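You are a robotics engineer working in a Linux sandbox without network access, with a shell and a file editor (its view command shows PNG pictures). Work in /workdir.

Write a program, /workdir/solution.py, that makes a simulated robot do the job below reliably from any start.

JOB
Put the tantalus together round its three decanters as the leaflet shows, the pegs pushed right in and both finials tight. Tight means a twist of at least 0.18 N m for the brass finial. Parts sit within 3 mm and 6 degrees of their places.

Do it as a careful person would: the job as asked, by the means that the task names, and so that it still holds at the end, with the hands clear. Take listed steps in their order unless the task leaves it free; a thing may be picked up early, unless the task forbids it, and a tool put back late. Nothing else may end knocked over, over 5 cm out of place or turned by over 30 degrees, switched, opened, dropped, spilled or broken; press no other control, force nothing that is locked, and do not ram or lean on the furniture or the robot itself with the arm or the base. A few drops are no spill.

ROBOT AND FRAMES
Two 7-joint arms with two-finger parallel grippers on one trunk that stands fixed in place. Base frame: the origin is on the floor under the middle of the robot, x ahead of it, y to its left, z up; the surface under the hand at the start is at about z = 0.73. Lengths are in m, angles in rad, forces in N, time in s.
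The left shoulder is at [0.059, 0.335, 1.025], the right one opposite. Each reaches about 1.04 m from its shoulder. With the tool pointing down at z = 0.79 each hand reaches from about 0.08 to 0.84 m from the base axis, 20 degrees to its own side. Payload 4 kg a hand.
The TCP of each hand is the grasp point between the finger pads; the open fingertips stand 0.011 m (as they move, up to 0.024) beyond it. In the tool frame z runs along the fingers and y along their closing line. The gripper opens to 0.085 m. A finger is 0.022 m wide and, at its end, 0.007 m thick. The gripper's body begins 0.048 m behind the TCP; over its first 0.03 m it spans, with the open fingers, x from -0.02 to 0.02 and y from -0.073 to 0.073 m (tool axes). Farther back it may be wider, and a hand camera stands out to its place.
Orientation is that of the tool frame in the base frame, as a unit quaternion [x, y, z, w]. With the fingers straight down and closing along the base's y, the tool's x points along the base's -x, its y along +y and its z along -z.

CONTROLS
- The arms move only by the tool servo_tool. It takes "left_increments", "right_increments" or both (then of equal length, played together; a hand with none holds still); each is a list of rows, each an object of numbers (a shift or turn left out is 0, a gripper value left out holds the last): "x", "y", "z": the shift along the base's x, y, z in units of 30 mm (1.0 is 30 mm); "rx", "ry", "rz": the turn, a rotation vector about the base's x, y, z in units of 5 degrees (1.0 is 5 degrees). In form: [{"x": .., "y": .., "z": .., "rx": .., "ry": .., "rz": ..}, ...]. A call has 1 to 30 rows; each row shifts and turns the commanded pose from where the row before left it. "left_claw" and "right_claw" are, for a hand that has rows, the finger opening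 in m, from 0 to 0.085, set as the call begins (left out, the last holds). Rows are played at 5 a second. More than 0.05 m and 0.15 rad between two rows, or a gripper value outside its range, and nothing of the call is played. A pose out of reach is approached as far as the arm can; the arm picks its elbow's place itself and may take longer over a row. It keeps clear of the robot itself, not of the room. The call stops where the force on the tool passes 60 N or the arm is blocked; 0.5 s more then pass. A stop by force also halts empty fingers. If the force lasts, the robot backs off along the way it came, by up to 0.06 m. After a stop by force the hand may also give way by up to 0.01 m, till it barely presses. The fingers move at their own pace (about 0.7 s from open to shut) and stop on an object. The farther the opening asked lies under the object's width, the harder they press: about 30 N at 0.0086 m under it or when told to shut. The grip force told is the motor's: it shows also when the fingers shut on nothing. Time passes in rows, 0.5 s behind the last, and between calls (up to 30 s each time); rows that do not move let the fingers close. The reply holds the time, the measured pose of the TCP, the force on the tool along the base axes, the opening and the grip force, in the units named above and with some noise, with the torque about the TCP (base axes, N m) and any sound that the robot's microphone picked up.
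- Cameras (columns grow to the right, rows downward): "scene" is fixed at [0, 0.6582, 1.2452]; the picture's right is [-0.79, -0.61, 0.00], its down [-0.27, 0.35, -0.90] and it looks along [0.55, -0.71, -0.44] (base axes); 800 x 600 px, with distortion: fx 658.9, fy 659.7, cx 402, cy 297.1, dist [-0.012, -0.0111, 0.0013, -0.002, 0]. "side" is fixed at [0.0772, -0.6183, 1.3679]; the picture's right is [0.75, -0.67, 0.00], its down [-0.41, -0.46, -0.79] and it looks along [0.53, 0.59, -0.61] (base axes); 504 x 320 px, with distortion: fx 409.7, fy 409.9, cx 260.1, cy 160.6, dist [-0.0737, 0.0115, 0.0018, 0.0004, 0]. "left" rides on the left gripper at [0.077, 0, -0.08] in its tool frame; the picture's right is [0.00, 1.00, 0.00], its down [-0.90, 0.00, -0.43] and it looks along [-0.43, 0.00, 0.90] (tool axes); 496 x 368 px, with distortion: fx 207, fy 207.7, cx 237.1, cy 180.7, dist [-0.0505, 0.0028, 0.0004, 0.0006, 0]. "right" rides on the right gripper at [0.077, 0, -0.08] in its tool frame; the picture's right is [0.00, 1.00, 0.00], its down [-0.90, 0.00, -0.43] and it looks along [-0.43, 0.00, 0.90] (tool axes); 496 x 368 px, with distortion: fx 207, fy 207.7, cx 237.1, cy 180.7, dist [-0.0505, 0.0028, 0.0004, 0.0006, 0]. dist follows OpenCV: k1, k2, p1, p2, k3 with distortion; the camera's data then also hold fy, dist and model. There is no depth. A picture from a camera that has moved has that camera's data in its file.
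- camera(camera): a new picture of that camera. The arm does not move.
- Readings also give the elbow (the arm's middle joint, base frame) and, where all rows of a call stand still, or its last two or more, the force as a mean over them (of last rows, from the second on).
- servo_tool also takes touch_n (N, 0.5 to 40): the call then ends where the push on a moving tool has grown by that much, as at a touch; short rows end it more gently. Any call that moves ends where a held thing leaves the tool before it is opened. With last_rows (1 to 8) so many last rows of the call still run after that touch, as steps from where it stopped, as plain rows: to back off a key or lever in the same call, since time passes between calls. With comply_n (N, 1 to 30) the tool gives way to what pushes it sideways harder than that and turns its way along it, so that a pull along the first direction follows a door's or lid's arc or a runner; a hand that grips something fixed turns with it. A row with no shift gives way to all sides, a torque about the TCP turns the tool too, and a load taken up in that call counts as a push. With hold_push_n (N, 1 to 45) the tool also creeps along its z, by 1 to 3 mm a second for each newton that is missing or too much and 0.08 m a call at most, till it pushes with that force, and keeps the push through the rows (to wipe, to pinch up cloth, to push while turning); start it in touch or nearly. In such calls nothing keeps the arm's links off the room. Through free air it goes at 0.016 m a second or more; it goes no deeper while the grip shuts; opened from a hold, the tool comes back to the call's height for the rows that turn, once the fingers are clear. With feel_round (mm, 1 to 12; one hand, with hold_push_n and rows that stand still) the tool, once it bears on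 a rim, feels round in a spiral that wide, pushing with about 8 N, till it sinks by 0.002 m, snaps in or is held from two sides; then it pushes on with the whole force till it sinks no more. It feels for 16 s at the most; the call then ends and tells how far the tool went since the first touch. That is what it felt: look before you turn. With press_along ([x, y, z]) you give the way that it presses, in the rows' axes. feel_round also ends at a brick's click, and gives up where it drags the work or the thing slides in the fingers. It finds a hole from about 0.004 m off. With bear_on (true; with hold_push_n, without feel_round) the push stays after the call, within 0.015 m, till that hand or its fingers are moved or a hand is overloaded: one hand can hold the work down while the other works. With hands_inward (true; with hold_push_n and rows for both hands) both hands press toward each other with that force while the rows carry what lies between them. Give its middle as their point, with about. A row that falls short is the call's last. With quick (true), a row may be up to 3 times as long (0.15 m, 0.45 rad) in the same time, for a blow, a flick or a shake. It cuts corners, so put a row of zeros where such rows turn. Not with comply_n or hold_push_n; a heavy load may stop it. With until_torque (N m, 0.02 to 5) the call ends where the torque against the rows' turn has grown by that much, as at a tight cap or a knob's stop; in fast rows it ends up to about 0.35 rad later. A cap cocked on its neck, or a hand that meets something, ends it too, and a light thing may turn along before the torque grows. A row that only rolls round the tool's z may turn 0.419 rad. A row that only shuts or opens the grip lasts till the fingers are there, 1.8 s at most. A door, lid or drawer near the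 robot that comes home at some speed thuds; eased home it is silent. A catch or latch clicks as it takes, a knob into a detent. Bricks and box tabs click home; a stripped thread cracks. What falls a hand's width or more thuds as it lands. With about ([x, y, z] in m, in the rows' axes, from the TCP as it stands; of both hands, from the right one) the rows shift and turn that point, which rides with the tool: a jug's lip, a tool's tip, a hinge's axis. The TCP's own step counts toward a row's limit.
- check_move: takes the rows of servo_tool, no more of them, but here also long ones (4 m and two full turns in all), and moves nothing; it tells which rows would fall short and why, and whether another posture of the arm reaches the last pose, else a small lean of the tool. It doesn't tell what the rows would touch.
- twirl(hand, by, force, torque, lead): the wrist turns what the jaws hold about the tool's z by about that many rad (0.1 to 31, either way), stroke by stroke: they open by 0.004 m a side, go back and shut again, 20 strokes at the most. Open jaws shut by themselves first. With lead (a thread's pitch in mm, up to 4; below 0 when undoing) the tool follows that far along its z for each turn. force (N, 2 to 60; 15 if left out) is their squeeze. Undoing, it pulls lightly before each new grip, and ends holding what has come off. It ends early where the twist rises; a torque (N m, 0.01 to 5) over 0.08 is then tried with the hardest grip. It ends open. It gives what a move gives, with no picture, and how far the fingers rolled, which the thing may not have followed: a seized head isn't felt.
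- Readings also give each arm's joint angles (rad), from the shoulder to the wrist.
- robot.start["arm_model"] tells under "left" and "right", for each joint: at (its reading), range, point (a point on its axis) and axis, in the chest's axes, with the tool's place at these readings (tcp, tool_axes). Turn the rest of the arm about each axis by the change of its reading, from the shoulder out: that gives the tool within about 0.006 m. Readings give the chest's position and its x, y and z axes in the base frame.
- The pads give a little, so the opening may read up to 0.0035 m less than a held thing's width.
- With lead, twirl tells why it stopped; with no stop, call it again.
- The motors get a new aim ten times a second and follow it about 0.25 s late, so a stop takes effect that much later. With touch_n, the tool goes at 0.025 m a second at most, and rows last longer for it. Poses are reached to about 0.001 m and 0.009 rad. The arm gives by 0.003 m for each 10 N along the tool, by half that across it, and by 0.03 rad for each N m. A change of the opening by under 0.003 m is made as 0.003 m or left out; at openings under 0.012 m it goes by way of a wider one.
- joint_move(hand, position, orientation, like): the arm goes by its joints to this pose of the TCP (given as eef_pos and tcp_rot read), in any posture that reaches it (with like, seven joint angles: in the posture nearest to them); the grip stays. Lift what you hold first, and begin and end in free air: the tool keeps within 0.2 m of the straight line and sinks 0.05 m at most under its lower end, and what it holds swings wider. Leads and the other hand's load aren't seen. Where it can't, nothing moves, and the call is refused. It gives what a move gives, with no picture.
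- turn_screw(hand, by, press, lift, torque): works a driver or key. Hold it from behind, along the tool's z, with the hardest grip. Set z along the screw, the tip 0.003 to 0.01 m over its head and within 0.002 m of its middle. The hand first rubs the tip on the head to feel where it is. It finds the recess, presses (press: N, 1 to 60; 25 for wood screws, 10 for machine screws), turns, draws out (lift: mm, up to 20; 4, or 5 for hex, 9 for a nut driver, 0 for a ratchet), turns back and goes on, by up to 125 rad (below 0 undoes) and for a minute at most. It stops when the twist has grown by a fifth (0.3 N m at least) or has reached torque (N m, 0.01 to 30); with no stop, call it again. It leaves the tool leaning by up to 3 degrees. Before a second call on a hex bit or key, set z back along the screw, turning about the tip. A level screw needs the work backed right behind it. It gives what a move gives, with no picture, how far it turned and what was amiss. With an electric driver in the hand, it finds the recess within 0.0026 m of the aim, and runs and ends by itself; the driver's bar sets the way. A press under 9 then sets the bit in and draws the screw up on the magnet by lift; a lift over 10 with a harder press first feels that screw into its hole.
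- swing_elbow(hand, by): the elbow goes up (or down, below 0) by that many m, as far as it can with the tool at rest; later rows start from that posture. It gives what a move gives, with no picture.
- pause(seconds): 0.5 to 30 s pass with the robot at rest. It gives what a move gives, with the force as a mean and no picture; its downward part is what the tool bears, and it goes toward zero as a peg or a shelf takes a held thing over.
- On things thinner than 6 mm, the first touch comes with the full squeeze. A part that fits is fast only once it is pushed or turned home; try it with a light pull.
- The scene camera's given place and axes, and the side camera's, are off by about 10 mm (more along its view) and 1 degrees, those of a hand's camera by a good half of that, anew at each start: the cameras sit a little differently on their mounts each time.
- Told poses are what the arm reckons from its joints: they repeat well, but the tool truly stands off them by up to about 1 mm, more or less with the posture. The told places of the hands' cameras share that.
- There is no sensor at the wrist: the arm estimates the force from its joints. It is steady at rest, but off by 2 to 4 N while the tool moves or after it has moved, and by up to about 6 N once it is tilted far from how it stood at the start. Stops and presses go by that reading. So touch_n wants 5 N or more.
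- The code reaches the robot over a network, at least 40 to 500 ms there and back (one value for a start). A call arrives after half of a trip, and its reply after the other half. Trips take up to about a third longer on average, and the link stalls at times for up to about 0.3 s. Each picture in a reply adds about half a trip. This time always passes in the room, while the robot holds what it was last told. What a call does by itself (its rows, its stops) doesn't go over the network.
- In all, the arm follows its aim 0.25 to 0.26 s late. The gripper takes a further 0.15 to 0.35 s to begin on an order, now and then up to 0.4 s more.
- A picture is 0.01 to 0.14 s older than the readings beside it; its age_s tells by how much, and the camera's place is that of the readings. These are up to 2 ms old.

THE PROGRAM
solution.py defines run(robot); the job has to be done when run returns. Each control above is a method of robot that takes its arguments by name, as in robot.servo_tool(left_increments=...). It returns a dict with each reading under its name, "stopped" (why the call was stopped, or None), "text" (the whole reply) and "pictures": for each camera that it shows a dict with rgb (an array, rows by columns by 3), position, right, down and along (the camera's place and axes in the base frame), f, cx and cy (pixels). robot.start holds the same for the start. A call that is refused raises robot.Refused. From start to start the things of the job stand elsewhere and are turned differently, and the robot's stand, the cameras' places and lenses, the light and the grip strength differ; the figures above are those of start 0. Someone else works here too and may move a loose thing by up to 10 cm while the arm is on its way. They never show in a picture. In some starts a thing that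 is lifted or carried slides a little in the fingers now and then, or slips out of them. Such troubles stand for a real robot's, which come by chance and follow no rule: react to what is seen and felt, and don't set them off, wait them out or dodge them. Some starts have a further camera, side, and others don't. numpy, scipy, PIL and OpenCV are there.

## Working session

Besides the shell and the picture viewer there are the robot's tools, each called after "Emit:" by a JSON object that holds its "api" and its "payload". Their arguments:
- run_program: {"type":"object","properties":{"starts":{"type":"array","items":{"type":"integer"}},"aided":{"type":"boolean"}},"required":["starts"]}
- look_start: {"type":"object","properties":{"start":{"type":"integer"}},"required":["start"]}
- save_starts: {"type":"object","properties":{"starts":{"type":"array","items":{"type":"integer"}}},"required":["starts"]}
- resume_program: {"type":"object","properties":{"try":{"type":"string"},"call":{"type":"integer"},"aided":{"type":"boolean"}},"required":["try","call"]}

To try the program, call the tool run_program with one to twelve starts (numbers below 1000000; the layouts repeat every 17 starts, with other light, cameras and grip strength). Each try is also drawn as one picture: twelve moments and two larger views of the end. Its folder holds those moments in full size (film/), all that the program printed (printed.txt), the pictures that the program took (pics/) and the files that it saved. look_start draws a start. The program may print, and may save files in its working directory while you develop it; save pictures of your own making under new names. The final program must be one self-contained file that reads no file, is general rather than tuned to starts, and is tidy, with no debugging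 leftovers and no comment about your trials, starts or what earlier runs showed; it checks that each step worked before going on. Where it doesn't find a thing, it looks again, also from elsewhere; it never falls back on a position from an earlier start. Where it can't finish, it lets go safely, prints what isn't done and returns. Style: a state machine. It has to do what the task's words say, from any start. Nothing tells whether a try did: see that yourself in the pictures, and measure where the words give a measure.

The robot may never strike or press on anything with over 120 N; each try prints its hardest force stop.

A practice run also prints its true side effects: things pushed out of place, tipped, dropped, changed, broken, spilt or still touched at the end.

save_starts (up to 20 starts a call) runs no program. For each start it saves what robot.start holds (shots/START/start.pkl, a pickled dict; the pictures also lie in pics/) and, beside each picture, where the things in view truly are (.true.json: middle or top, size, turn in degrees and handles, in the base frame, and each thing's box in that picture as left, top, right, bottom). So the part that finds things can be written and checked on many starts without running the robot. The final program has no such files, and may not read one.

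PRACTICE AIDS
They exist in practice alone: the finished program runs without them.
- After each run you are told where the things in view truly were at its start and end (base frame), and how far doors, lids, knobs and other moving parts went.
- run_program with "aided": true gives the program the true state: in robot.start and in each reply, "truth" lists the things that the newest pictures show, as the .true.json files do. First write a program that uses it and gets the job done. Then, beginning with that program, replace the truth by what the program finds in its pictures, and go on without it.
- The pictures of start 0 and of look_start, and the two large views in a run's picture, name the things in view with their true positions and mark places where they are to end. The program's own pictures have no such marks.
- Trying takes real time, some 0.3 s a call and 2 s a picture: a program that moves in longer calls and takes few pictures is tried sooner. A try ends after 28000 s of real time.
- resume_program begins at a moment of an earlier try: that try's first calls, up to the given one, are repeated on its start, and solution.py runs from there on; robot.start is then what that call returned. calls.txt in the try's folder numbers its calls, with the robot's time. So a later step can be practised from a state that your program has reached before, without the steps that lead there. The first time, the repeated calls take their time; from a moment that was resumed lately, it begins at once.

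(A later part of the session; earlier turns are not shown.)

```bash
cd /workdir && cat src/f_robot.py && cat src/e_plans.py
```

```text
# ---------------------------------------------------------------- the robot

ROW_UNITS = np.repeat((30 * MM, 5 * DEG), 3)
OPEN, GIVE_ALONG = 85 * MM, 0.25 * MM


def to_rows(poses):
    steps = (between(a, b) / ROW_UNITS for a, b in zip(poses, poses[1:]))
    return [dict(zip(("x", "y", "z", "rx", "ry", "rz"), map(float, step))) for step in steps]


def straight(start, goal, count):
    """Evenly spaced poses along the straight way to a goal."""
    motion = between(start, goal)
    return [moved(start, motion * (k + 1) / count) for k in range(count)]


def backed(tool, by=HOVER):
    """A tool pose drawn back along the fingers."""
    return tool @ shift(-Z * by)


class Arm:
    """One arm: its last readings, its camera and the part that it holds.

    grip is the tool's pose in the frame of the load, and taken_at its pose when it took the load.
    While the hand is in among things, way_back holds the free pose that it came from. missed
    lists the goals on the way to which it was blocked. A folded wrist is bent the other way
    round, and swivel is the turn of the upper arm, which is 0 with the elbow at its highest.
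    """

    def __init__(self, hand, start):
        self.hand = hand
        self.load = self.grip = self.taken_at = self.way_back = None
        self.missed = []
        self.read(start)
        self.mount = np.eye(4)
        self.camera_in_tool = inv(self.pose) @ camera_pose(start["pictures"][hand])

    def read(self, reply):
        self.pose = shift(reply[self.hand + "_eef_pos"])
        self.pose[:3, :3] = Rotation.from_quat(reply[self.hand + "_tcp_rot"]).as_matrix()
        joints = reply[self.hand + "_joint angles"]
        self.twist, self.folded = np.pi - OUTWARD[self.hand] * joints[6], joints[5] < 0
        self.swivel, self.width = abs(joints[2]), reply[self.hand + "_width"]
        self.force = np.array(reply.get(self.hand + "_mean force", reply[self.hand + "_force"]))
        if self.load:
            self.load.pose = self.pose @ inv(self.grip)

    @property
    def state(self):
        return to_states(self.hand, self.pose, None if self.folded else self.twist)

    @property
    def tangled(self):
        return self.folded or self.swivel > 1.6

    def spheres(self, opening=None):
        """What moves with the tool: the hand, also at a new opening, and its load."""
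        spheres = [hand_spheres(width) for width in (self.width, opening) if width is not None]
        if self.load:
            spheres.append(self.load.shape.spheres(self.grip))
        return np.vstack(spheres)


class Rig:
    """Both arms, moved along lists of tool poses."""

    def __init__(self, robot):
        self.robot = robot
        self.arms = {hand: Arm(hand, robot.start) for hand in HANDS}

    def other(self, arm):
        return self.arms[HANDS[1 - HANDS.index(arm.hand)]]

    def call(self, control, **arguments):
        """Use a control and take its readings in; gives the reply."""
        try:
            reply = getattr(self.robot, control)(**arguments)
        except self.robot.Refused as refusal:
            raise Setback(f"{control} was refused: {refusal}") from refusal
        for arm in self.arms.values():
            arm.read(reply)
        for arm in self.arms.values():
            if arm.load and ("left the tool" in (reply["stopped"] or "") or arm.width < 4 * MM):
                lost, arm.load = arm.load, None
                lost.sure = False
                raise Setback(f"the {lost.name} slipped out of the fingers")
        return reply

    def play(self, paths, claw=None, still=2, **options):
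        """Move arms through equally long lists of poses; tells whether a touch ended the move."""
        rows = {arm: to_rows([arm.pose, *poses]) + [{"x": 0.0}] * still for arm, poses in paths.items()}
        for first in range(0, max(map(len, rows.values())), 30):
            for arm in rows:
                options[arm.hand + "_increments"] = rows[arm][first:first + 30]
                if claw is not None:
                    options[arm.hand + "_claw"] = float(np.clip(claw, 0, OPEN))
            stopped = self.call("servo_tool", **options)["stopped"]
            if stopped and "as much as was asked" in stopped:
                return True
            if stopped:
                raise (Setback if "left the tool" in stopped else Blocked)(stopped)
        return False

    def slide(self, arm, goal, step=15 * MM, **options):
        """Go straight to a tool pose; tells whether a touch ended the move."""
        motion = between(arm.pose, goal)
        count = int(max(norm(motion[:3]) / step, norm(motion[3:]) / min(0.12, 6 * step))) + 1
        return self.play({arm: straight(arm.pose, goal, count)}, **options)

    def settle(self, arm, goal):
        """Go to a near tool pose in free air, correcting for what the joints fall short by."""
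        for _ in range(4):
            error = stride(between(arm.pose, goal) * (1, 1, 1, 0.4, 0.4, 0.4))
            if error < 0.6 * MM or self.slide(arm, goal, 5 * MM, touch_n=12):
                break

    def creep(self, arm, goal, what):
        """Go straight and slowly to a tool pose where nothing should be met."""
        if self.slide(arm, goal, 5 * MM, touch_n=10):
            raise Blocked(f"the {arm.hand} hand met something on its way to the {what}")

    def lower(self, arm, goal):
        """Go down to a tool pose, and a little beyond, unless the load bears; tells whether it does."""
        free = arm.force[2]
        bears = (self.slide(arm, goal, 4 * MM, touch_n=7)
                 or self.slide(arm, shift(-6 * MM * Z) @ goal, 2 * MM, touch_n=7))
        self.play({arm: []}, still=3)
        if arm.force[2] - free > 5:
            self.slide(arm, shift(Z * GIVE_ALONG * (arm.force[2] - free - 3)) @ arm.pose)
        return bears

    def push(self, arm, ahead, distance, limit, stay=None):
        """Push step by step, by a distance or up to a force, and ease off again.

        The hand that is to stay backs the work and keeps its place. Gives how far the push
        went, and the force at its end.
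        """
        starts = {each: each.pose for each in (arm, stay) if each}
        free, step = arm.force, (6 if stay else 2.5) * MM

        def gone():
            moves = [between(start, each.pose)[:3] @ ahead for each, start in starts.items()]
            return moves[0] - sum(moves[1:])

        def force():
            return (free - arm.force) @ ahead

        def advance(by):
            goals = {**starts, arm: shift(ahead * (gone() + by)) @ starts[arm]}
            self.play({each: straight(each.pose, goal, 3) for each, goal in goals.items()}, still=3)

        try:
            for _ in range(45):
                if gone() > distance - MM or force() > limit:
                    break
                advance(min(step, distance - gone() + 1.5 * MM))
            result = gone(), force()
        except Blocked:
            result = gone(), np.inf
        for _ in range(15):
            if force() > 4:
                advance(-step * min(1, force() / 8))
        return result

    def set_claw(self, arm, opening):
        self.play({arm: []}, claw=opening, still=5)

    def can_follow(self, arm, path):
        """Whether the robot itself finds that the arm gets along a path of states."""
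        lengths = stride(np.diff(path, axis=0)) + 1e-6
        counts = 1 + ((30 - len(lengths)) * lengths / lengths.sum()).astype(int)
        states = [np.linspace(a, b, n + 1)[1:] for a, b, n in zip(path, path[1:], counts)]
        rows = to_rows([arm.pose, *to_poses(np.vstack(states))])
        try:
            reply = self.robot.check_move(**{arm.hand + "_increments": rows})
        except self.robot.Refused:
            return False
        return not any("would fall short" in key for key in reply)

    def follow(self, arm, path, claw=None):
        """Travel along a path of states, easing into each corner; a blocked arm goes back."""
        step = (30 if arm.load else 42) * MM
        poses = []
        for a, b in zip(path, path[1:]):
            count = int(max(norm(b[:3] - a[:3]) / step, norm(b[3:] - a[3:]) / 0.135)) + 1
            shares = np.r_[0.5:count, count, count] / count
            poses += list(to_poses(a + np.outer(shares, b - a)))
        try:
            self.play({arm: poses}, claw=claw, still=1)
            if stride(between(arm.pose, poses[-1])) > 6 * MM:
                self.slide(arm, poses[-1])
            if stride(between(arm.pose, poses[-1])) > 6 * MM:
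                raise Blocked(f"the {arm.hand} arm fell short of its goal")
        except Blocked:
            arm.missed.append(poses[-1])
            reached = np.argmin([stride(between(arm.pose, pose)) for pose in poses])
            self.play({arm: [*poses[:reached][::-1], to_poses(path[0])]})
            raise

    def look(self, arm):
        picture = self.robot.camera(camera=arm.hand)["pictures"][arm.hand]
        arm.pose = camera_pose(picture) @ inv(arm.camera_in_tool)
        if arm.load:
            arm.load.pose = arm.pose @ inv(arm.grip)
        return View(picture, arm.mount, arm.pose, arm.width, arm.load)


# ---------------------------------------------------------------- grips and plans

HOVER, LIFT, SLACK = 55 * MM, 30 * MM * Z, 18 * MM

Hold = namedtuple("Hold", "pose width opening cost")
Goal = namedtuple("Goal", "pose way hands")
Leg = namedtuple("Leg", "hand hold width opening take leave stop")


def holds(shape, height, width, tilts, backs, rolls=(0,), spin=0, aside=0, cost=0):
    """Tool poses in a part's frame for gripping it at a height on its axis, or aside (mm, degrees).

    The tool is tilted about the closing line, rolled across it, and kept back from the axis.
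    The first of each list is the best.
    """
    found = []
    for tilt, back, roll in itertools.product({*tilts, *np.negative(tilts)}, backs,
                                              {*rolls, *np.negative(rolls)}):
        pose = (shift((aside * MM, 0, height * MM)) @ turn(Z * spin * DEG) @ turn(X * roll * DEG)
                @ turn(Y * tilt * DEG) @ DOWN @ shift(-Z * back * MM))
        if gaps(hand_spheres(width * MM + SLACK), pose, [Part("held", shape, pose=UPRIGHT)]) > 2 * MM:
            awkward = abs(abs(tilt) - tilts[0]) / 70 + abs(back - backs[0]) / 10 + abs(roll) / 60
            found.append(Hold(pose, width * MM, width * MM + SLACK, cost + awkward))
    return found


HOLDS = {
    POST: (holds(POST, 106, 26, (65, 57, 48, 75, 90, 105), (10,), spin=90)
           + holds(POST, 106, 46, (65, 57, 75, 90), (10, 18), cost=0.5)),
    PEG: (holds(PEG, 0, 15, (110,), (15,))
          + holds(PEG, 4, 15, (90, 100), (18, 19.5), cost=0.6)),
    DECANTER: (holds(DECANTER, 123, 29, range(0, 76, 15), (14,))
               + holds(DECANTER, 55, 58, (60, 75, 90), (5,), cost=1.5)),
    STOPPER: (holds(STOPPER, 38, 29, range(0, 121, 15), (10, 14, 17))
              + holds(STOPPER, 5, 16, (115, 100, 130), (16,), cost=1.5)),
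    BAR: (holds(BAR, 49.7, 12, (0, 20), (10, 19), (0, 15, 28, 40, 55, 75, 95))
          + [hold for aside in (0, 70, -70, 110, -110)
             for hold in holds(BAR, 6.75, 13.5, (0, 35), (14,), (90,), aside=aside, cost=abs(aside) / 50)]),
    FINIAL: holds(FINIAL, 11.3, 26, range(0, 136, 15), (15.7, 18, 20)),
}
MAKESHIFT_HOLDS = {
    POST: [hold for height in (50, 165) for width, spin in ((26, 90), (46, 0))
           for hold in holds(POST, height, width, (90, 60, 120), (16,), spin=spin, cost=2)],
    PEG: [hold for height, back in ((28, 19.5), (50, 21), (72, 22))
          for hold in (holds(PEG, height, 7, (93,), (back,), cost=2)
                       + holds(PEG, height, 7, (63, 123), (back + 3,), cost=2))],
    DECANTER: holds(DECANTER, 45, 58, (105, 120, 135), (8,), cost=2),
    STOPPER: (holds(STOPPER, 26, 52, (0, 20, 40), (14, 18), (90,), cost=2)
              + holds(STOPPER, 38, 29, (135, 150), (14,), cost=2)
              + holds(STOPPER, 36, 33, (90, 70, 110, 45, 135, 20, 160), (17,), (25, 50, 70), cost=3)),
    BAR: [hold for side in (-1, 1)
          for hold in (holds(BAR, 30, 12, (90, 100), (16, 19), spin=90, aside=45 * side, cost=2)
                       + holds(BAR, 6.75, 13.5, (0, 25), (14,), (100,), aside=70 * side, cost=3))],
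    FINIAL: holds(FINIAL, 12, 26, (90, 70, 110, 45, 135, 20, 160, 0, 180), (19,), (0, 25, 50, 70, 90), cost=2),
}


def rate(shape, options, pose, way, obstacles, least_gap=2.5 * MM):
    """The cost, by hand, hold and spin, of taking or leaving a part that comes or goes by a way."""
    costs = np.empty((len(HANDS), len(options), len(shape.spins)))
    tools = pose @ shape.spins @ np.array([hold.pose for hold in options])[:, None]
    openings = np.array([hold.opening for hold in options])
    for (k, hand), opening in itertools.product(enumerate(HANDS), set(openings)):
        alike = tools[openings == opening]
        costs[k, openings == opening] = effort(hand, alike, (way, -HOVER * alike[..., :3, 2]),
                                               hand_spheres(opening), obstacles, least_gap)
    return costs


def stops(world, part, keep_free):
    """Free places to put a part down at: for each its pose, its cost and the number of its rest."""
    clearance = world.clearance(world.around() + keep_free)
    spots = FLOOR[::3, ::3][clearance[::3, ::3] > 25 * MM]
    found = []
    for number, rest in enumerate(part.shape.rests[:2] if len(spots) else ()):
        handy = grid((0.4, 0.55)[:1 + (part.shape.round and not number)], (0.3, 0, -0.3), [TABLE])
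        far = norm(spots - handy[:, None], axis=-1)
        for heading in headings(part.shape, rest, 8 if number and part.shape is not BAR else 12):
            skin = apply(heading @ rest, part.shape.skin[::2])
            room = clearance[to_cells(spots[:, None] + skin)].min(1)
            tight = np.where(room > 15 * MM, 3 * (1 - room.clip(max=0.06) / 0.06) ** 2, np.inf)
            costs = far.min(0) + tight + 0.5 * number
            chosen = np.unique([(far * pull + tight).argmin(1) for pull in (1, 4)])
            found += [(shift(spots[k]) @ heading @ rest, costs[k], number) for k in chosen if costs[k] < np.inf]
    return found


def fitting_costs(shape, options, pose):
    """What it adds, by hold and spin, to fit a part in at a pose rather than just leave it there.

    A finial is twirled from straight above, and a peg is fed with the camera over its head.
    """
    costs = np.zeros((len(options), len(shape.spins)))
    costs[len(HOLDS[shape]):] = np.inf
    if shape is FINIAL:
        costs[[hold.pose[2, 2] > -0.999 for hold in options]] = np.inf
    if shape is PEG:
        costs[[hold.pose[2, 0] > 0 for hold in options]] = np.inf
        costs += 2 * abs((pose @ shape.spins)[:, 2, 1])
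    return costs


def plan(world, part, goal, obstacles, keep_free, tool_states):
    """Yield first legs, the best first, of ways to bring a part to a goal.

    Without a goal any free place will do. The way may lead by stops on the table, where the
    part is turned over, gripped anew or left for the other hand. A hold costs more each time
    that it has been tried on the part, so that the plans don't go round in circles. Makeshift
    holds, at last with the fingers hardly open, only serve to get a part out of a corner.
    """
    shape = part.shape
    options = HOLDS[shape] + (MAKESHIFT_HOLDS[shape] if part.snags else [])
    if part.snags > 1:
        options += [hold._replace(opening=hold.width + 6 * MM, cost=hold.cost + 2) for hold in options]
    own = np.array([[hold.cost + 0.4 * part.tried[hand, h] for h, hold in enumerate(options)] for hand in HANDS])
    first = rate(shape, options, part.pose, LIFT, obstacles, (0.5 if part.snags else 1.5) * MM) + own[..., None]
    poses, rates, to_go = [], [], []
    if goal:
        poses, rates, to_go = [goal.pose], [rate(shape, options, goal.pose, goal.way, obstacles)], [0]
        rates[0] += fitting_costs(shape, options, goal.pose)
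        rates[0][[hand not in goal.hands for hand in HANDS]] = np.inf
    if np.isinf(first).all() or (goal and np.isinf(rates[0]).all()):
        return
    for by_stops in (False, True) if goal else (True,):
        if by_stops:
            for pose, cost, number in stops(world, part, [] if goal else keep_free):
                poses.append(pose)
                rates.append(rate(shape, options, shift(2 * MM * Z) @ pose, LIFT, obstacles) + cost / 2)
                to_go.append(np.inf if goal or number else cost / 2)
        if not poses:
            return
        best = np.array(rates).min(-1)
        links = 1 + (best[:, None] + best + own).min((-1, -2))
        for _ in range(3):
            to_go = list(np.minimum(to_go, (links + to_go).min(1)))
        totals = first.min(-1) + best + np.reshape(to_go, (-1, 1, 1))
        legs = []
        for stop, k, h in zip(*np.unravel_index(np.argsort(totals, None)[:12], totals.shape)):
            takes, leaves = (pose @ shape.spins @ options[h].pose for pose in (part.pose, poses[stop]))
            a, b = to_states(HANDS[k], takes), to_states(HANDS[k], leaves)
            costs = (to_go[stop] + first[k, h][:, None] + rates[stop][k, h]
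                     + 0.3 * stride(a - tool_states[k])[:, None] + 0.6 * stride(a[:, None] - b))
            for _ in range(3):
                i, j = np.unravel_index(costs.argmin(), costs.shape)
                if costs[i, j] < (20 if by_stops else 3):
                    legs.append((costs[i, j], Leg(HANDS[k], h, options[h].width, options[h].opening, takes[i],
                                                  leaves[j], None if goal and not stop else poses[stop])))
                near = 2 if shape.round else 0
                costs[max(i - near, 0):i + near + 1] = costs[:, max(j - near, 0):j + near + 1] = np.inf
        yield from (leg for _, leg in sorted(legs, key=lambda entry: entry[0]))


# ---------------------------------------------------------------- the leaflet

class Slot:
    """A place on the plinth for one of some parts, and the slots of what bears it.

    The part goes in along its axis by depth, and waits before that by lead farther out. A light
    touch leaves it short of home by short. All three count along the part's z. A part that
    stands out by more than within has met the rim; out is how far the one in the slot does.
    play is how far a part may be off to the side and still go in.
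    """

    def __init__(self, parts, pose, depth, lead, short=0.0, within=13 * MM, hosts=(), play=MM):
        self.parts, self.pose, self.hosts, self.play = parts, pose, hosts, play
        self.depth, self.lead, self.short, self.within = depth, lead, short, within
        self.out, self.done = 0.0, False

    @property
    def part(self):
        return next((part for part in self.parts if part.slot is self), None)

    def place(self, plinth_pose):
        """The pose of a part that is home, given where the parts that bear it stand."""
        pose = plinth_pose @ self.pose
        if self.hosts:
            spots = np.array([apply(host.part.pose, Z * (self.pose[2, 3] + self.depth - host.pose[2, 3]))[0]
                              for host in self.hosts])
            pose[:2, 3] = spots.mean(0)[:2]
            if len(spots) == 2:
                across = spots[1] - spots[0]
                pose[:3, :3] = turn(Z * np.arctan2(across[1], across[0]))[:3, :3]
        return pose

    def way_out(self, pose):
        """The shift from a part's pose at home to where it waits before going in."""
        return pose[..., :3, 2] * (self.depth + self.lead)


def leaflet(world):
    """The steps of the leaflet, each with the slots that it fills, from left to right."""
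    ends, foot = (-POST_SPAN, POST_SPAN), PLINTH_TOP - TENON
    stud = STUD_TOP - POST_TOP
    posts = [Slot(world.posts, shift((x, 0, foot)), TENON, 12 * MM) for x in ends]
    pegs = [Slot(world.pegs, shift((x, -PLINTH_FRONT - PEG_HEAD, PEG_HEIGHT)) @ turn(-X * np.pi / 2),
                 PEG_HEAD - PEG_LENGTH, -8 * MM, -18 * MM, 60 * MM) for x in ends]
    decanters = [Slot([part], shift((k * POCKET_PITCH, 0, POCKET_FLOOR)), PLINTH_TOP - POCKET_FLOOR,
                      12 * MM, within=8 * MM, play=1.6 * MM) for part, k in zip(world.decanters, (-1, 0, 1))]
    stoppers = [Slot([part], host.pose @ shift(Z * (NECK_TOP - PLUG)), PLUG, 20 * MM, 13 * MM, 13 * MM,
                     [host], 1.4 * MM)
                for part, host in zip(world.stoppers, decanters)]
    bar = [Slot([world.bar], shift(Z * (foot + POST_TOP)), stud, 12 * MM, hosts=posts)]
    finials = [Slot(world.finials, host.pose @ shift(Z * (POST_TOP + BAR_THICK)), stud - BAR_THICK,
                    30 * MM, 6.5 * MM, 9 * MM, [host], 0.7 * MM) for host in posts]
    return dict(posts=posts, pegs=pegs, decanters=decanters, stoppers=stoppers, bar=bar, finials=finials)


SHUT, ROUND_A_PEG = hand_spheres(0), np.vstack([hand_spheres(0), hand_spheres(15 * MM + SLACK)])
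PUSHER = (turn(X * np.pi / 2) @ shift((0, -18.7 * MM, 17.3 * MM))
          @ turn(Z * np.pi / 2) @ turn(Y * -20 * DEG) @ DOWN)
WEB_GRIPS = np.array([shift((x, 0, 46.5 * MM)) @ turn(Z * way) @ DOWN
                      for x in (-POCKET_PITCH / 2, POCKET_PITCH / 2) for way in (np.pi / 2, -np.pi / 2)])
WEB, WORK_ROOM = 11.5 * MM, Shape(blocks=[((0, 0, 50), (380, 420, 100))])
PLINTH_BERTH = PLINTH.spheres(radius=12 * MM)


def backstop_poses():
    """Poses of a shut hand that touches the plinth from behind, beside a post at x = 0."""
    plinth, post = Part("plinth", PLINTH, pose=UPRIGHT), Part("post", POST, pose=shift(Z * 7 * MM))
    back, aside, heading, half = grid((0, 5), (-35, -30, -25, 25, 30, 35), (83, 90, 97), (0, 180)).T * DEG
    tools = (turn(np.outer(back, -X)) @ turn(np.outer(aside, Y))
             @ turn(np.outer(heading + half, Z)) @ DOWN)
    tools[:, :3, 3] = (0, PLINTH_FRONT + 20 * MM, 18 * MM) - 21 * MM * tools[:, :3, 2]
    tools[:, 1, 3] -= gaps(SHUT[SHUT[:, 2] > 5 * MM], tools, [plinth])
    return tools[(gaps(SHUT, tools, [plinth]) > -0.3 * MM) & (gaps(SHUT, tools, [post]) > 8 * MM)]


BACKSTOPS = backstop_poses()


def lane_costs(slot, plinth_poses, obstacles, least_gap=4 * MM):
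    """For each hand, the cost of pushing a peg all the way into its slot."""
    poses = plinth_poses @ slot.pose
    return np.array([effort(hand, poses @ PUSHER, [slot.way_out(poses)], ROUND_A_PEG, obstacles, least_gap)
                     for hand in HANDS])


def teams(slot, plinth_pose, obstacles, least_gap=4 * MM):
    """Ways to push a peg, the best first: the cost, the pushing hand and the other's pose."""
    lanes = lane_costs(slot, plinth_pose[None], obstacles, least_gap)[:, 0]
    tools = plinth_pose @ shift(X * slot.pose[0, 3]) @ BACKSTOPS
    back, home = plinth_pose[:3, 1] * 10 * MM, plinth_pose @ slot.pose
    pushes = shift(np.outer((0, 1), slot.way_out(home))) @ home @ PUSHER
    found = []
    for pusher, backer, lane in zip(HANDS, HANDS[::-1], lanes):
        apart = norm(skeleton(backer, tools)[:, :, None] - np.vstack(skeleton(pusher, pushes)), axis=-1).min((1, 2))
        costs = (lane + np.where(apart > 0.11, ramp(apart, 0.16, 0.11), np.inf)
                 + effort(backer, tools, [back, back - HOVER * tools[:, :3, 2]], SHUT, obstacles, least_gap))
        found += [(cost, pusher, tool) for cost, tool in zip(costs, tools) if np.isfinite(cost)]
    return sorted(found, key=lambda entry: entry[0])


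def work_pose(world, steps):
    """A pose of the plinth, near its present one, where the hands get at peg holes and studs."""
    moves = grid(np.arange(-0.09, 0.091, 0.01), np.arange(-0.12, 0.121, 0.006), np.arange(-12, 13, 4) * DEG)
    poses = turn(np.outer(moves[:, 2], Z)) @ world.plinth.pose
    poses[:, :3, 3] = world.plinth.pose[:3, 3] + moves * (1, 1, 0)
    far = norm(moves[:, :2], axis=1)
    costs = 10 * far + 60 * (far - 0.04).clip(0) + 2 * abs(moves[:, 2]) + 0.5 * (stride(moves) > MM)
    fixtures = [part for part in world.fixtures if part.sure]
    costs[gaps(PLINTH.spheres(), poses, fixtures) < 12 * MM] = np.inf
    pegs = [peg for peg in world.pegs if peg in world.loose()]
    costs[(gaps(PLINTH_BERTH, poses, pegs) < 8 * MM) & (stride(moves) > MM)] += 1
    costs[world.clearance([])[to_cells(apply(poses, PLINTH.skin))].min(1) == 0] += 3
    for peg, finial in zip(steps["pegs"], steps["finials"]):
        costs += lane_costs(peg, poses, fixtures).min(0) if not peg.done else 0
        tools = poses @ finial.pose @ shift(Z * 33 * MM) @ turn(np.outer((0, np.pi), Z))[:, None] @ DOWN
        costs += np.min([effort(hand, tools, [HOVER * Z + spare * X], SHUT, []) + 3 * (not spare)
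                         for hand in HANDS for spare in (0, 12 * MM)], axis=(0, 1))
    best, least = None, np.inf
    for k in np.argsort(costs)[:300]:
        if costs[k] >= least:
            break
        cost = costs[k]
        for peg in steps["pegs"]:
            team = teams(peg, poses[k], fixtures)[:1]
            cost += 0 if peg.done else team[0][0] - lane_costs(peg, poses[[k]], fixtures).min() if team else np.inf
        if cost < least:
            best, least = poses[k], cost
    if best is None:
        raise Setback("there is no place for the plinth where the hands get at it")
    return best
```

```bash
cd /workdir && cat src/b_vision.py
```

```text
# ---------------------------------------------------------------- pictures

def camera_pose(picture):
    pose = shift(picture["position"])
    axes = np.c_[picture["right"], picture["down"], picture["along"]]
    pose[:3, :3] = Rotation.from_matrix(axes).as_matrix()
    return pose


COLOURS = ("wood", "brass", "red", "green", "blue", "paper", "seam", "table")
LINEAR = np.linspace(0, 1, 256, dtype=np.float32) ** 2.2


def ramp(x, off, on):
    return np.clip((x - off) / (on - off), 0, 1)


def colour_maps(light, clipped):
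    """How much each pixel looks like each of COLOURS, given its light relative to the table's.

    clipped tells which channels are overexposed. A seam is an edge between two faces of pale
    wood. The last map tells how far a pixel can be trusted: not where it is black or glaring.
    """
    light = np.moveaxis(cv2.GaussianBlur(light, (0, 0), 0.7), -1, 0)
    r, g, b = np.log(light + 0.012)
    level, red, blue = (r + g + b) / 3, r - g, b - g
    warm, yellow = red + 0.1 * level.clip(max=0), 0.17 * level.clip(max=0) - blue
    table = (ramp(np.where(clipped[..., 0], warm, abs(warm)), 0.25, 0.15)
             * ramp(np.where(clipped[..., 1], yellow, abs(yellow)), 0.4, 0.25))
    trust = ramp(level, -4, -3.3) * ramp(level, 1, 0.6).clip(0.2)
    dark_brass = ramp(np.log((light[1] + 0.002) / (light[2] + 0.002)), 1.5, 1.9)
    slope = np.hypot(*np.gradient(level))
    maps = [ramp(warm, 0.15, 0.3) * ramp(red, 1.25, 1) * ramp(blue, -1.3, -1) * ramp(blue, 0.3, 0.1),
            ramp(yellow - 0.6 * red.clip(0), 0.15, 0.45).clip(dark_brass) * ramp(red, -0.35, -0.15),
            ramp(red, 0.95, 1.3) * ramp(blue, 0.55, 0.35),
            ramp(red, -0.35, -0.7) * ramp(blue, -0.15, -0.45),
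            ramp(blue, 0.45, 0.85) * ramp(level, -0.6, -1) * ramp(red, 0.4, 0.2),
            ramp(blue, 0.2, 0.4) * ramp(level, -1.6, -1.1) * ramp(red, 0, -0.15),
            ramp(slope, 0.04, 0.2) * cv2.erode(table * ramp(level, -2.6, -2), np.ones((5, 5)))]
    return np.dstack([*(trust * maps), table * ramp(level, -1.4, -0.9), trust])


class View:
    """A picture of a hand camera, with the tool's pose, opening and load at that moment."""

    def __init__(self, picture, mount, tool, width, load=None):
        self.told, self.mount, self.tool, self.width = camera_pose(picture), mount, tool, width
        self.held = {load: copy.copy(load)}
        self.focal = np.array([picture["f"], picture.get("fy", picture["f"])])
        self.centre = np.array([picture["cx"], picture["cy"]])
        self.dist = picture.get("dist", (0,) * 5)
        self.rgb = np.ascontiguousarray(picture["rgb"], np.uint8)
        self.open = self.past_the_hand(width)
        self.colours = None

    def sort_colours(self, table_light):
        maps = colour_maps(self.light / table_light, cv2.blur(self.rgb, (3, 3)) > 240)
        self.colours = (255 * maps * self.open[..., None]).astype(np.uint8)

    @property
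    def light(self):
        return cv2.LUT(self.rgb, LINEAR)

    @property
    def pose(self):
        return self.told @ self.mount

    def project(self, points):
        """Pixel places of points in the base frame; what is not ahead lands far outside."""
        pose = self.pose
        local = (points - pose[:3, 3]) @ pose[:3, :3]
        depth = np.maximum(local[..., 2], 1e-3)
        x, y = local[..., 0] / depth, local[..., 1] / depth
        rr = np.minimum(x * x + y * y, 4)
        k1, k2, p1, p2, k3 = self.dist
        gain = 1 + rr * (k1 + rr * (k2 + rr * k3))
        pixels = np.stack([x * gain + 2 * p1 * x * y + p2 * (rr + 2 * x * x),
                           y * gain + 2 * p2 * x * y + p1 * (rr + 2 * y * y)], -1)
        return np.where(local[..., 2:] > 0.02, pixels * self.focal + self.centre, -1e4)

    def past_the_hand(self, width):
        """The mask of the pixels that the hand's own fingers leave free."""
        mask = np.zeros(self.rgb.shape[:2], np.uint8)
        mask[4:-4, 4:-4] = 1
        spheres = hand_spheres(width)
        spheres = spheres[(spheres[:, 2] > -0.09) & (np.abs(spheres[:, 0]) < 0.02)]
        centres = apply(self.tool, spheres[:, :3])
        depths = (centres - self.pose[:3, 3]) @ self.pose[:3, 2]
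        for pixel, radius in zip(self.project(centres), spheres[:, 3] / depths * self.focal[0]):
            if np.abs(pixel).max() < 2000:
                cv2.circle(mask, tuple(np.round(pixel).astype(int)), int(radius * 1.1 + 2.5), 0, -1)
        return mask

    @staticmethod
    def sample(image, pixels, how=cv2.INTER_LINEAR):
        """The image's values at pixel places (n, m, 2), zero outside it."""
        return cv2.remap(image, pixels.astype(np.float32), None, how)

    def shows(self, points, pixels, others=(), slack=1.5 * MM):
        """Which points are in the picture, neither behind the hand nor behind another part."""
        seen = self.sample(self.open, pixels[None], cv2.INTER_NEAREST)[0] > 0
        eye = self.pose[:3, 3]
        sight = unit(points - eye)
        for part in (self.held.get(other, other) for other in others):
            if (norm(np.cross(sight, part.centre - eye), axis=1)[seen] < norm(part.shape.half)).any():
                seen &= ~hidden(points, eye, part.shape.solids, part.pose, slack)
        return seen


def hidden(points, eye, solids, pose, slack):
    """Which points lie behind solids at a pose, these taken to be larger by a slack."""
    eye = apply(inv(pose), eye)
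    rays = apply(inv(pose), points)[:, None] - eye + 1e-9
    half = solids[:, 3:6] + slack
    half[:, :2] -= 0.15 * solids[:, 6:]
    ends = [(solids[:, :3] + side * np.maximum(half, 0) - eye) / rays for side in (-1, 1)]
    enter, leave = np.minimum(*ends).max(-1), np.maximum(*ends).min(-1)
    before = 1 - (3 * MM + 2 * max(slack, 0)) / norm(rays, axis=-1)
    return ((enter < leave) & (leave > 0) & (enter < before)).any(1)


class Trace:
    """The visible edge samples of a shape in a view, and the picture's contrast across them."""

    STEP = 0.5

    def __init__(self, view, shape, pose, others, reach):
        eye = view.pose[:3, 3]
        edges = carried(pose, shape.edges(apply(inv(pose), eye)[0]))
        back = unit(eye - edges[:, :3])
        one, two = (back * edges[:, 6:9]).sum(1), (back * edges[:, 9:12]).sum(1)
        keep = (np.maximum(one, two) > 0.15) & (np.minimum(abs(one), abs(two)) > 0.08)
        keep &= view.shows(edges[:, :3], view.project(edges[:, :3]), others)
        keep &= ~hidden(edges[:, :3], eye, shape.solids[:len(shape.blocks)], pose, -0.7 * MM)
        edges, self.outline = edges[keep], (one * two < 0)[keep]
        self.local = apply(inv(pose), edges[:, :3])
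        self.pixels = view.project(edges[:, :3])
        along = unit(view.project(edges[:, :3] + 1e-4 * edges[:, 3:6]) - self.pixels)
        self.normal = along[:, ::-1] * (-1, 1)
        outward = view.project(edges[:, :3] + 1e-4 * (edges[:, 6:9] + edges[:, 9:12])) - self.pixels
        self.normal *= np.where((outward * self.normal).sum(1) < 0, -1, 1)[:, None]
        self.offsets = np.arange(-reach - 1, reach + 1.01, self.STEP)
        self.contrast = np.zeros((len(edges), len(self.offsets)))
        if len(edges):
            steps = np.arange(-reach - 2, reach + 2.01, self.STEP)
            across = self.pixels[:, None] + steps[:, None] * self.normal[:, None]
            image = view.light
            light = sum(view.sample(image, across + k * along[:, None], cv2.INTER_CUBIC)
                        for k in (-1, 0, 1)).clip(0) / 3
            self.rise = norm(light[:, 4:] - light[:, :-4], axis=2)
            level = (light[:, 4:] + light[:, :-4]).mean(2) / 2
            self.contrast = self.rise / (level + 0.004) ** 0.75

    def best_slide(self, reach):
        """The shift in the picture that lays the most samples on edges."""
        slides = grid(*[np.arange(-reach, reach + 0.1)] * 2)
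        slides = slides[norm(slides, axis=1) <= reach]
        columns = np.round((slides @ self.normal.T - self.offsets[0]) / self.STEP).astype(int)
        found = np.sqrt(np.minimum(self.contrast, 1))[np.arange(len(self.normal)), columns].mean(1)
        return slides[np.argmax(found * (1 - 0.1 * (norm(slides, axis=1) / reach) ** 2))]

    def match(self, spread, slide=(0, 0)):
        """For each sample the offset to the likeliest edge near it, and that edge's weight."""
        rise = self.rise
        peak = np.zeros(rise.shape, bool)
        peak[:, 1:-1] = (rise[:, 1:-1] >= rise[:, :-2]) & (rise[:, 1:-1] > rise[:, 2:])
        away = self.offsets - (self.normal @ slide)[:, None]
        merit = peak * np.minimum(self.contrast, 0.6) * np.exp(-0.5 * (away / spread) ** 2)
        rows, k = np.arange(len(rise)), merit.argmax(1).clip(1, rise.shape[1] - 2)
        a, b, c = rise[rows, k - 1], rise[rows, k], rise[rows, k + 1]
        offset = self.offsets[k] + self.STEP * 0.5 * (a - c) / np.minimum(a - 2 * b + c, -1e-9)
        weight = np.clip((self.contrast[rows, k] - 0.06) / 0.25, 0, 1) * (merit[rows, k] > 0.01)
        return np.where(weight > 0, offset, 0), weight


def doubt(sizes, axes=UPRIGHT):
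    """How firmly a pose is known, from its likely errors (mm, degrees) along some axes."""
    both = np.kron(np.eye(2), axes[:3, :3])
    return both @ np.diag(1 / (np.array(sizes) * np.repeat((MM, DEG), 3)) ** 2) @ both.T


LEVEL, PROPPED = doubt((15, 15, 0.3, 0.15, 0.15, 8)), doubt((6, 6, 4, 8, 8, 8))
STANDING, MOUNTED = doubt((2, 2, 0.2, 0.15, 0.15, 1)), doubt((5, 5, 7, 0.6, 0.6, 0.6))
HELD, HELD_WOOD = (0.4, 0.3, 0.4, 0.4, 0.5, 0.4), (0.6, 0.4, 0.6, 0.6, 2, 0.6)


def fit_edges(views, shape, pose, firmness, others, reach, mounts=()):
    """Lay a shape on the edges in the views, up to reach pixels from where a pose puts it.

    The camera mounts that are listed are corrected along the way. Gives the pose and the
    share of the shape's edges that were found.
    """
    back = shift(-shape.middle)
    now = first = pose @ inv(back)
    size, swell = 7 + 6 * len(mounts), 0.0
    spreads = [s for s in (2.5, 2.0, 1.5, 1.2, 1.0) if s <= reach]
    for spread in spreads:
        sliding = spread == spreads[0] and reach > 3
        matches = []
        for view in views:
            trace = Trace(view, shape, now @ back, others, reach + 3 if sliding else 5)
            if len(trace.local) >= 6:
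                offset, weight = trace.match(spread, trace.best_slide(reach) if sliding else (0, 0))
                matches.append((view, trace, trace.pixels + offset[:, None] * trace.normal, weight))
        for again in range(3):
            H, g = np.zeros((size, size)), np.zeros(size)
            hits = samples = 0
            for view, trace, target, weight in matches:
                P = apply(now @ back, trace.local)
                pixels = view.project(P + np.r_[np.zeros((1, 3)), 1e-5 * np.eye(3)][:, None])
                across = ((pixels - target) * trace.normal).sum(-1)
                error, slope = across[0] + swell * trace.outline, (across[1:] - across[0]).T / 1e-5
                J = np.zeros((len(P), size))
                J[:, :7] = np.c_[slope, np.cross(P - now[:3, 3], slope), trace.outline]
                for k, mount in enumerate(mounts):
                    if mount is view.mount:
                        lever, axes = np.cross(P - view.pose[:3, 3], slope), view.told[:3, :3]
                        J[:, 7 + 6 * k:13 + 6 * k] = -np.c_[slope @ axes, lever @ axes]
                scale = reach if sliding and not again else 0.45 * spread
                trust = weight / (1 + (error / scale) ** 2) / (0.15 + 0.01 * len(P))
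                H += J.T @ (J * trust[:, None])
                g += J.T @ (trust * error)
                hits += ((weight > 0.2) & (abs(error) < 0.8)).sum()
                samples += len(P)
            prior = block_diag(firmness, 1 / 0.4 ** 2, *(MOUNTED for _ in mounts))
            strayed = np.hstack([between(first, now), swell, *(between(UPRIGHT, m) for m in mounts)])
            step = -np.linalg.solve(H + prior, g + prior @ strayed)
            now, swell = moved(now, step[:6]), swell + step[6]
            for mount, motion in zip(mounts, step[7:].reshape(-1, 6)):
                mount[:] = moved(mount, motion)
    return now @ back, hits / max(samples, 1)


def fit_mouth(views, pose, others):
    """Shift a standing decanter so that the even, dark ring of its mouth matches the views.

    Gives the pose and how well it matches, up to 1.
    """
    moves = grid(*[np.arange(-4.5, 4.6, 0.25) * MM] * 2, [0])
    radii = np.array([9.7, 11.6, 13.2, 15.1]) * MM
    rings, scores = hoops(pose, [NECK_TOP] * 4, radii, 32).reshape(4, 32, 3), []
    for view in views:
        seen = view.shows(rings[1], view.project(rings[1]), others)
        if seen.sum() >= 10:
            light = np.log(view.light + 0.01)
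            shades = [view.sample(light, view.project(ring[seen] + moves[:, None])) for ring in rings]
            unlike = norm(shades - np.median(shades[1], axis=1)[:, None], axis=-1).clip(max=0.5)
            scores.append((1, -1, -1, 1) @ unlike.mean(-1))
    if not scores:
        return pose, 0
    score = np.mean(scores, axis=0) - 0.04 * (norm(moves, axis=1) / (4 * MM)) ** 2
    return shift(moves[score.argmax()]) @ pose, score.max()


def fit_tip(view, pose):
    """Swing a peg that is held by its head so that it ends where its bright shaft does in a view.

    Gives the pose and how well it matches, up to 1.
    """
    head, across = apply(pose, Z * PEG_HEAD / 2)[0], view.tool[:3, 1]
    pitches, sides = np.arange(20, -16, -0.25) * DEG, np.arange(-9.5, 9.6, 0.5)
    axes = (turn(np.outer(pitches, across)) @ pose)[:, None, :3, 2]
    shafts = (PEG_LENGTH - PEG_HEAD / 2) * axes + np.outer(sides * MM, across)
    light = view.sample(view.light, view.project(head + shafts)) + 0.0015
    middle, beside = np.log(cv2.blur(light, (9, 1)))[:, 11:-11], np.log(cv2.blur(light, (3, 1)))
    red, green, blue = np.moveaxis([middle - beside[:, 1:-21], middle - beside[:, 21:-1]], -1, 0)
    stripe = np.tanh(4 * np.maximum(green - 0.2 * red - 0.6 * blue, -0.3 * blue - 0.35).min(0).clip(0))
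    ends = cv2.filter2D(stripe, -1, np.repeat((0.05, -0.05), 20)[:, None])[20:-20] - 0.01 * sides[11:-11] ** 2
    row, column = np.unravel_index(ends.argmax(), ends.shape)
    swing = np.cross(pose[:3, 2], unit(shafts[row + 13, column + 11]))
    return shift(head) @ turn(swing) @ shift(-head) @ pose, ends.max()
```

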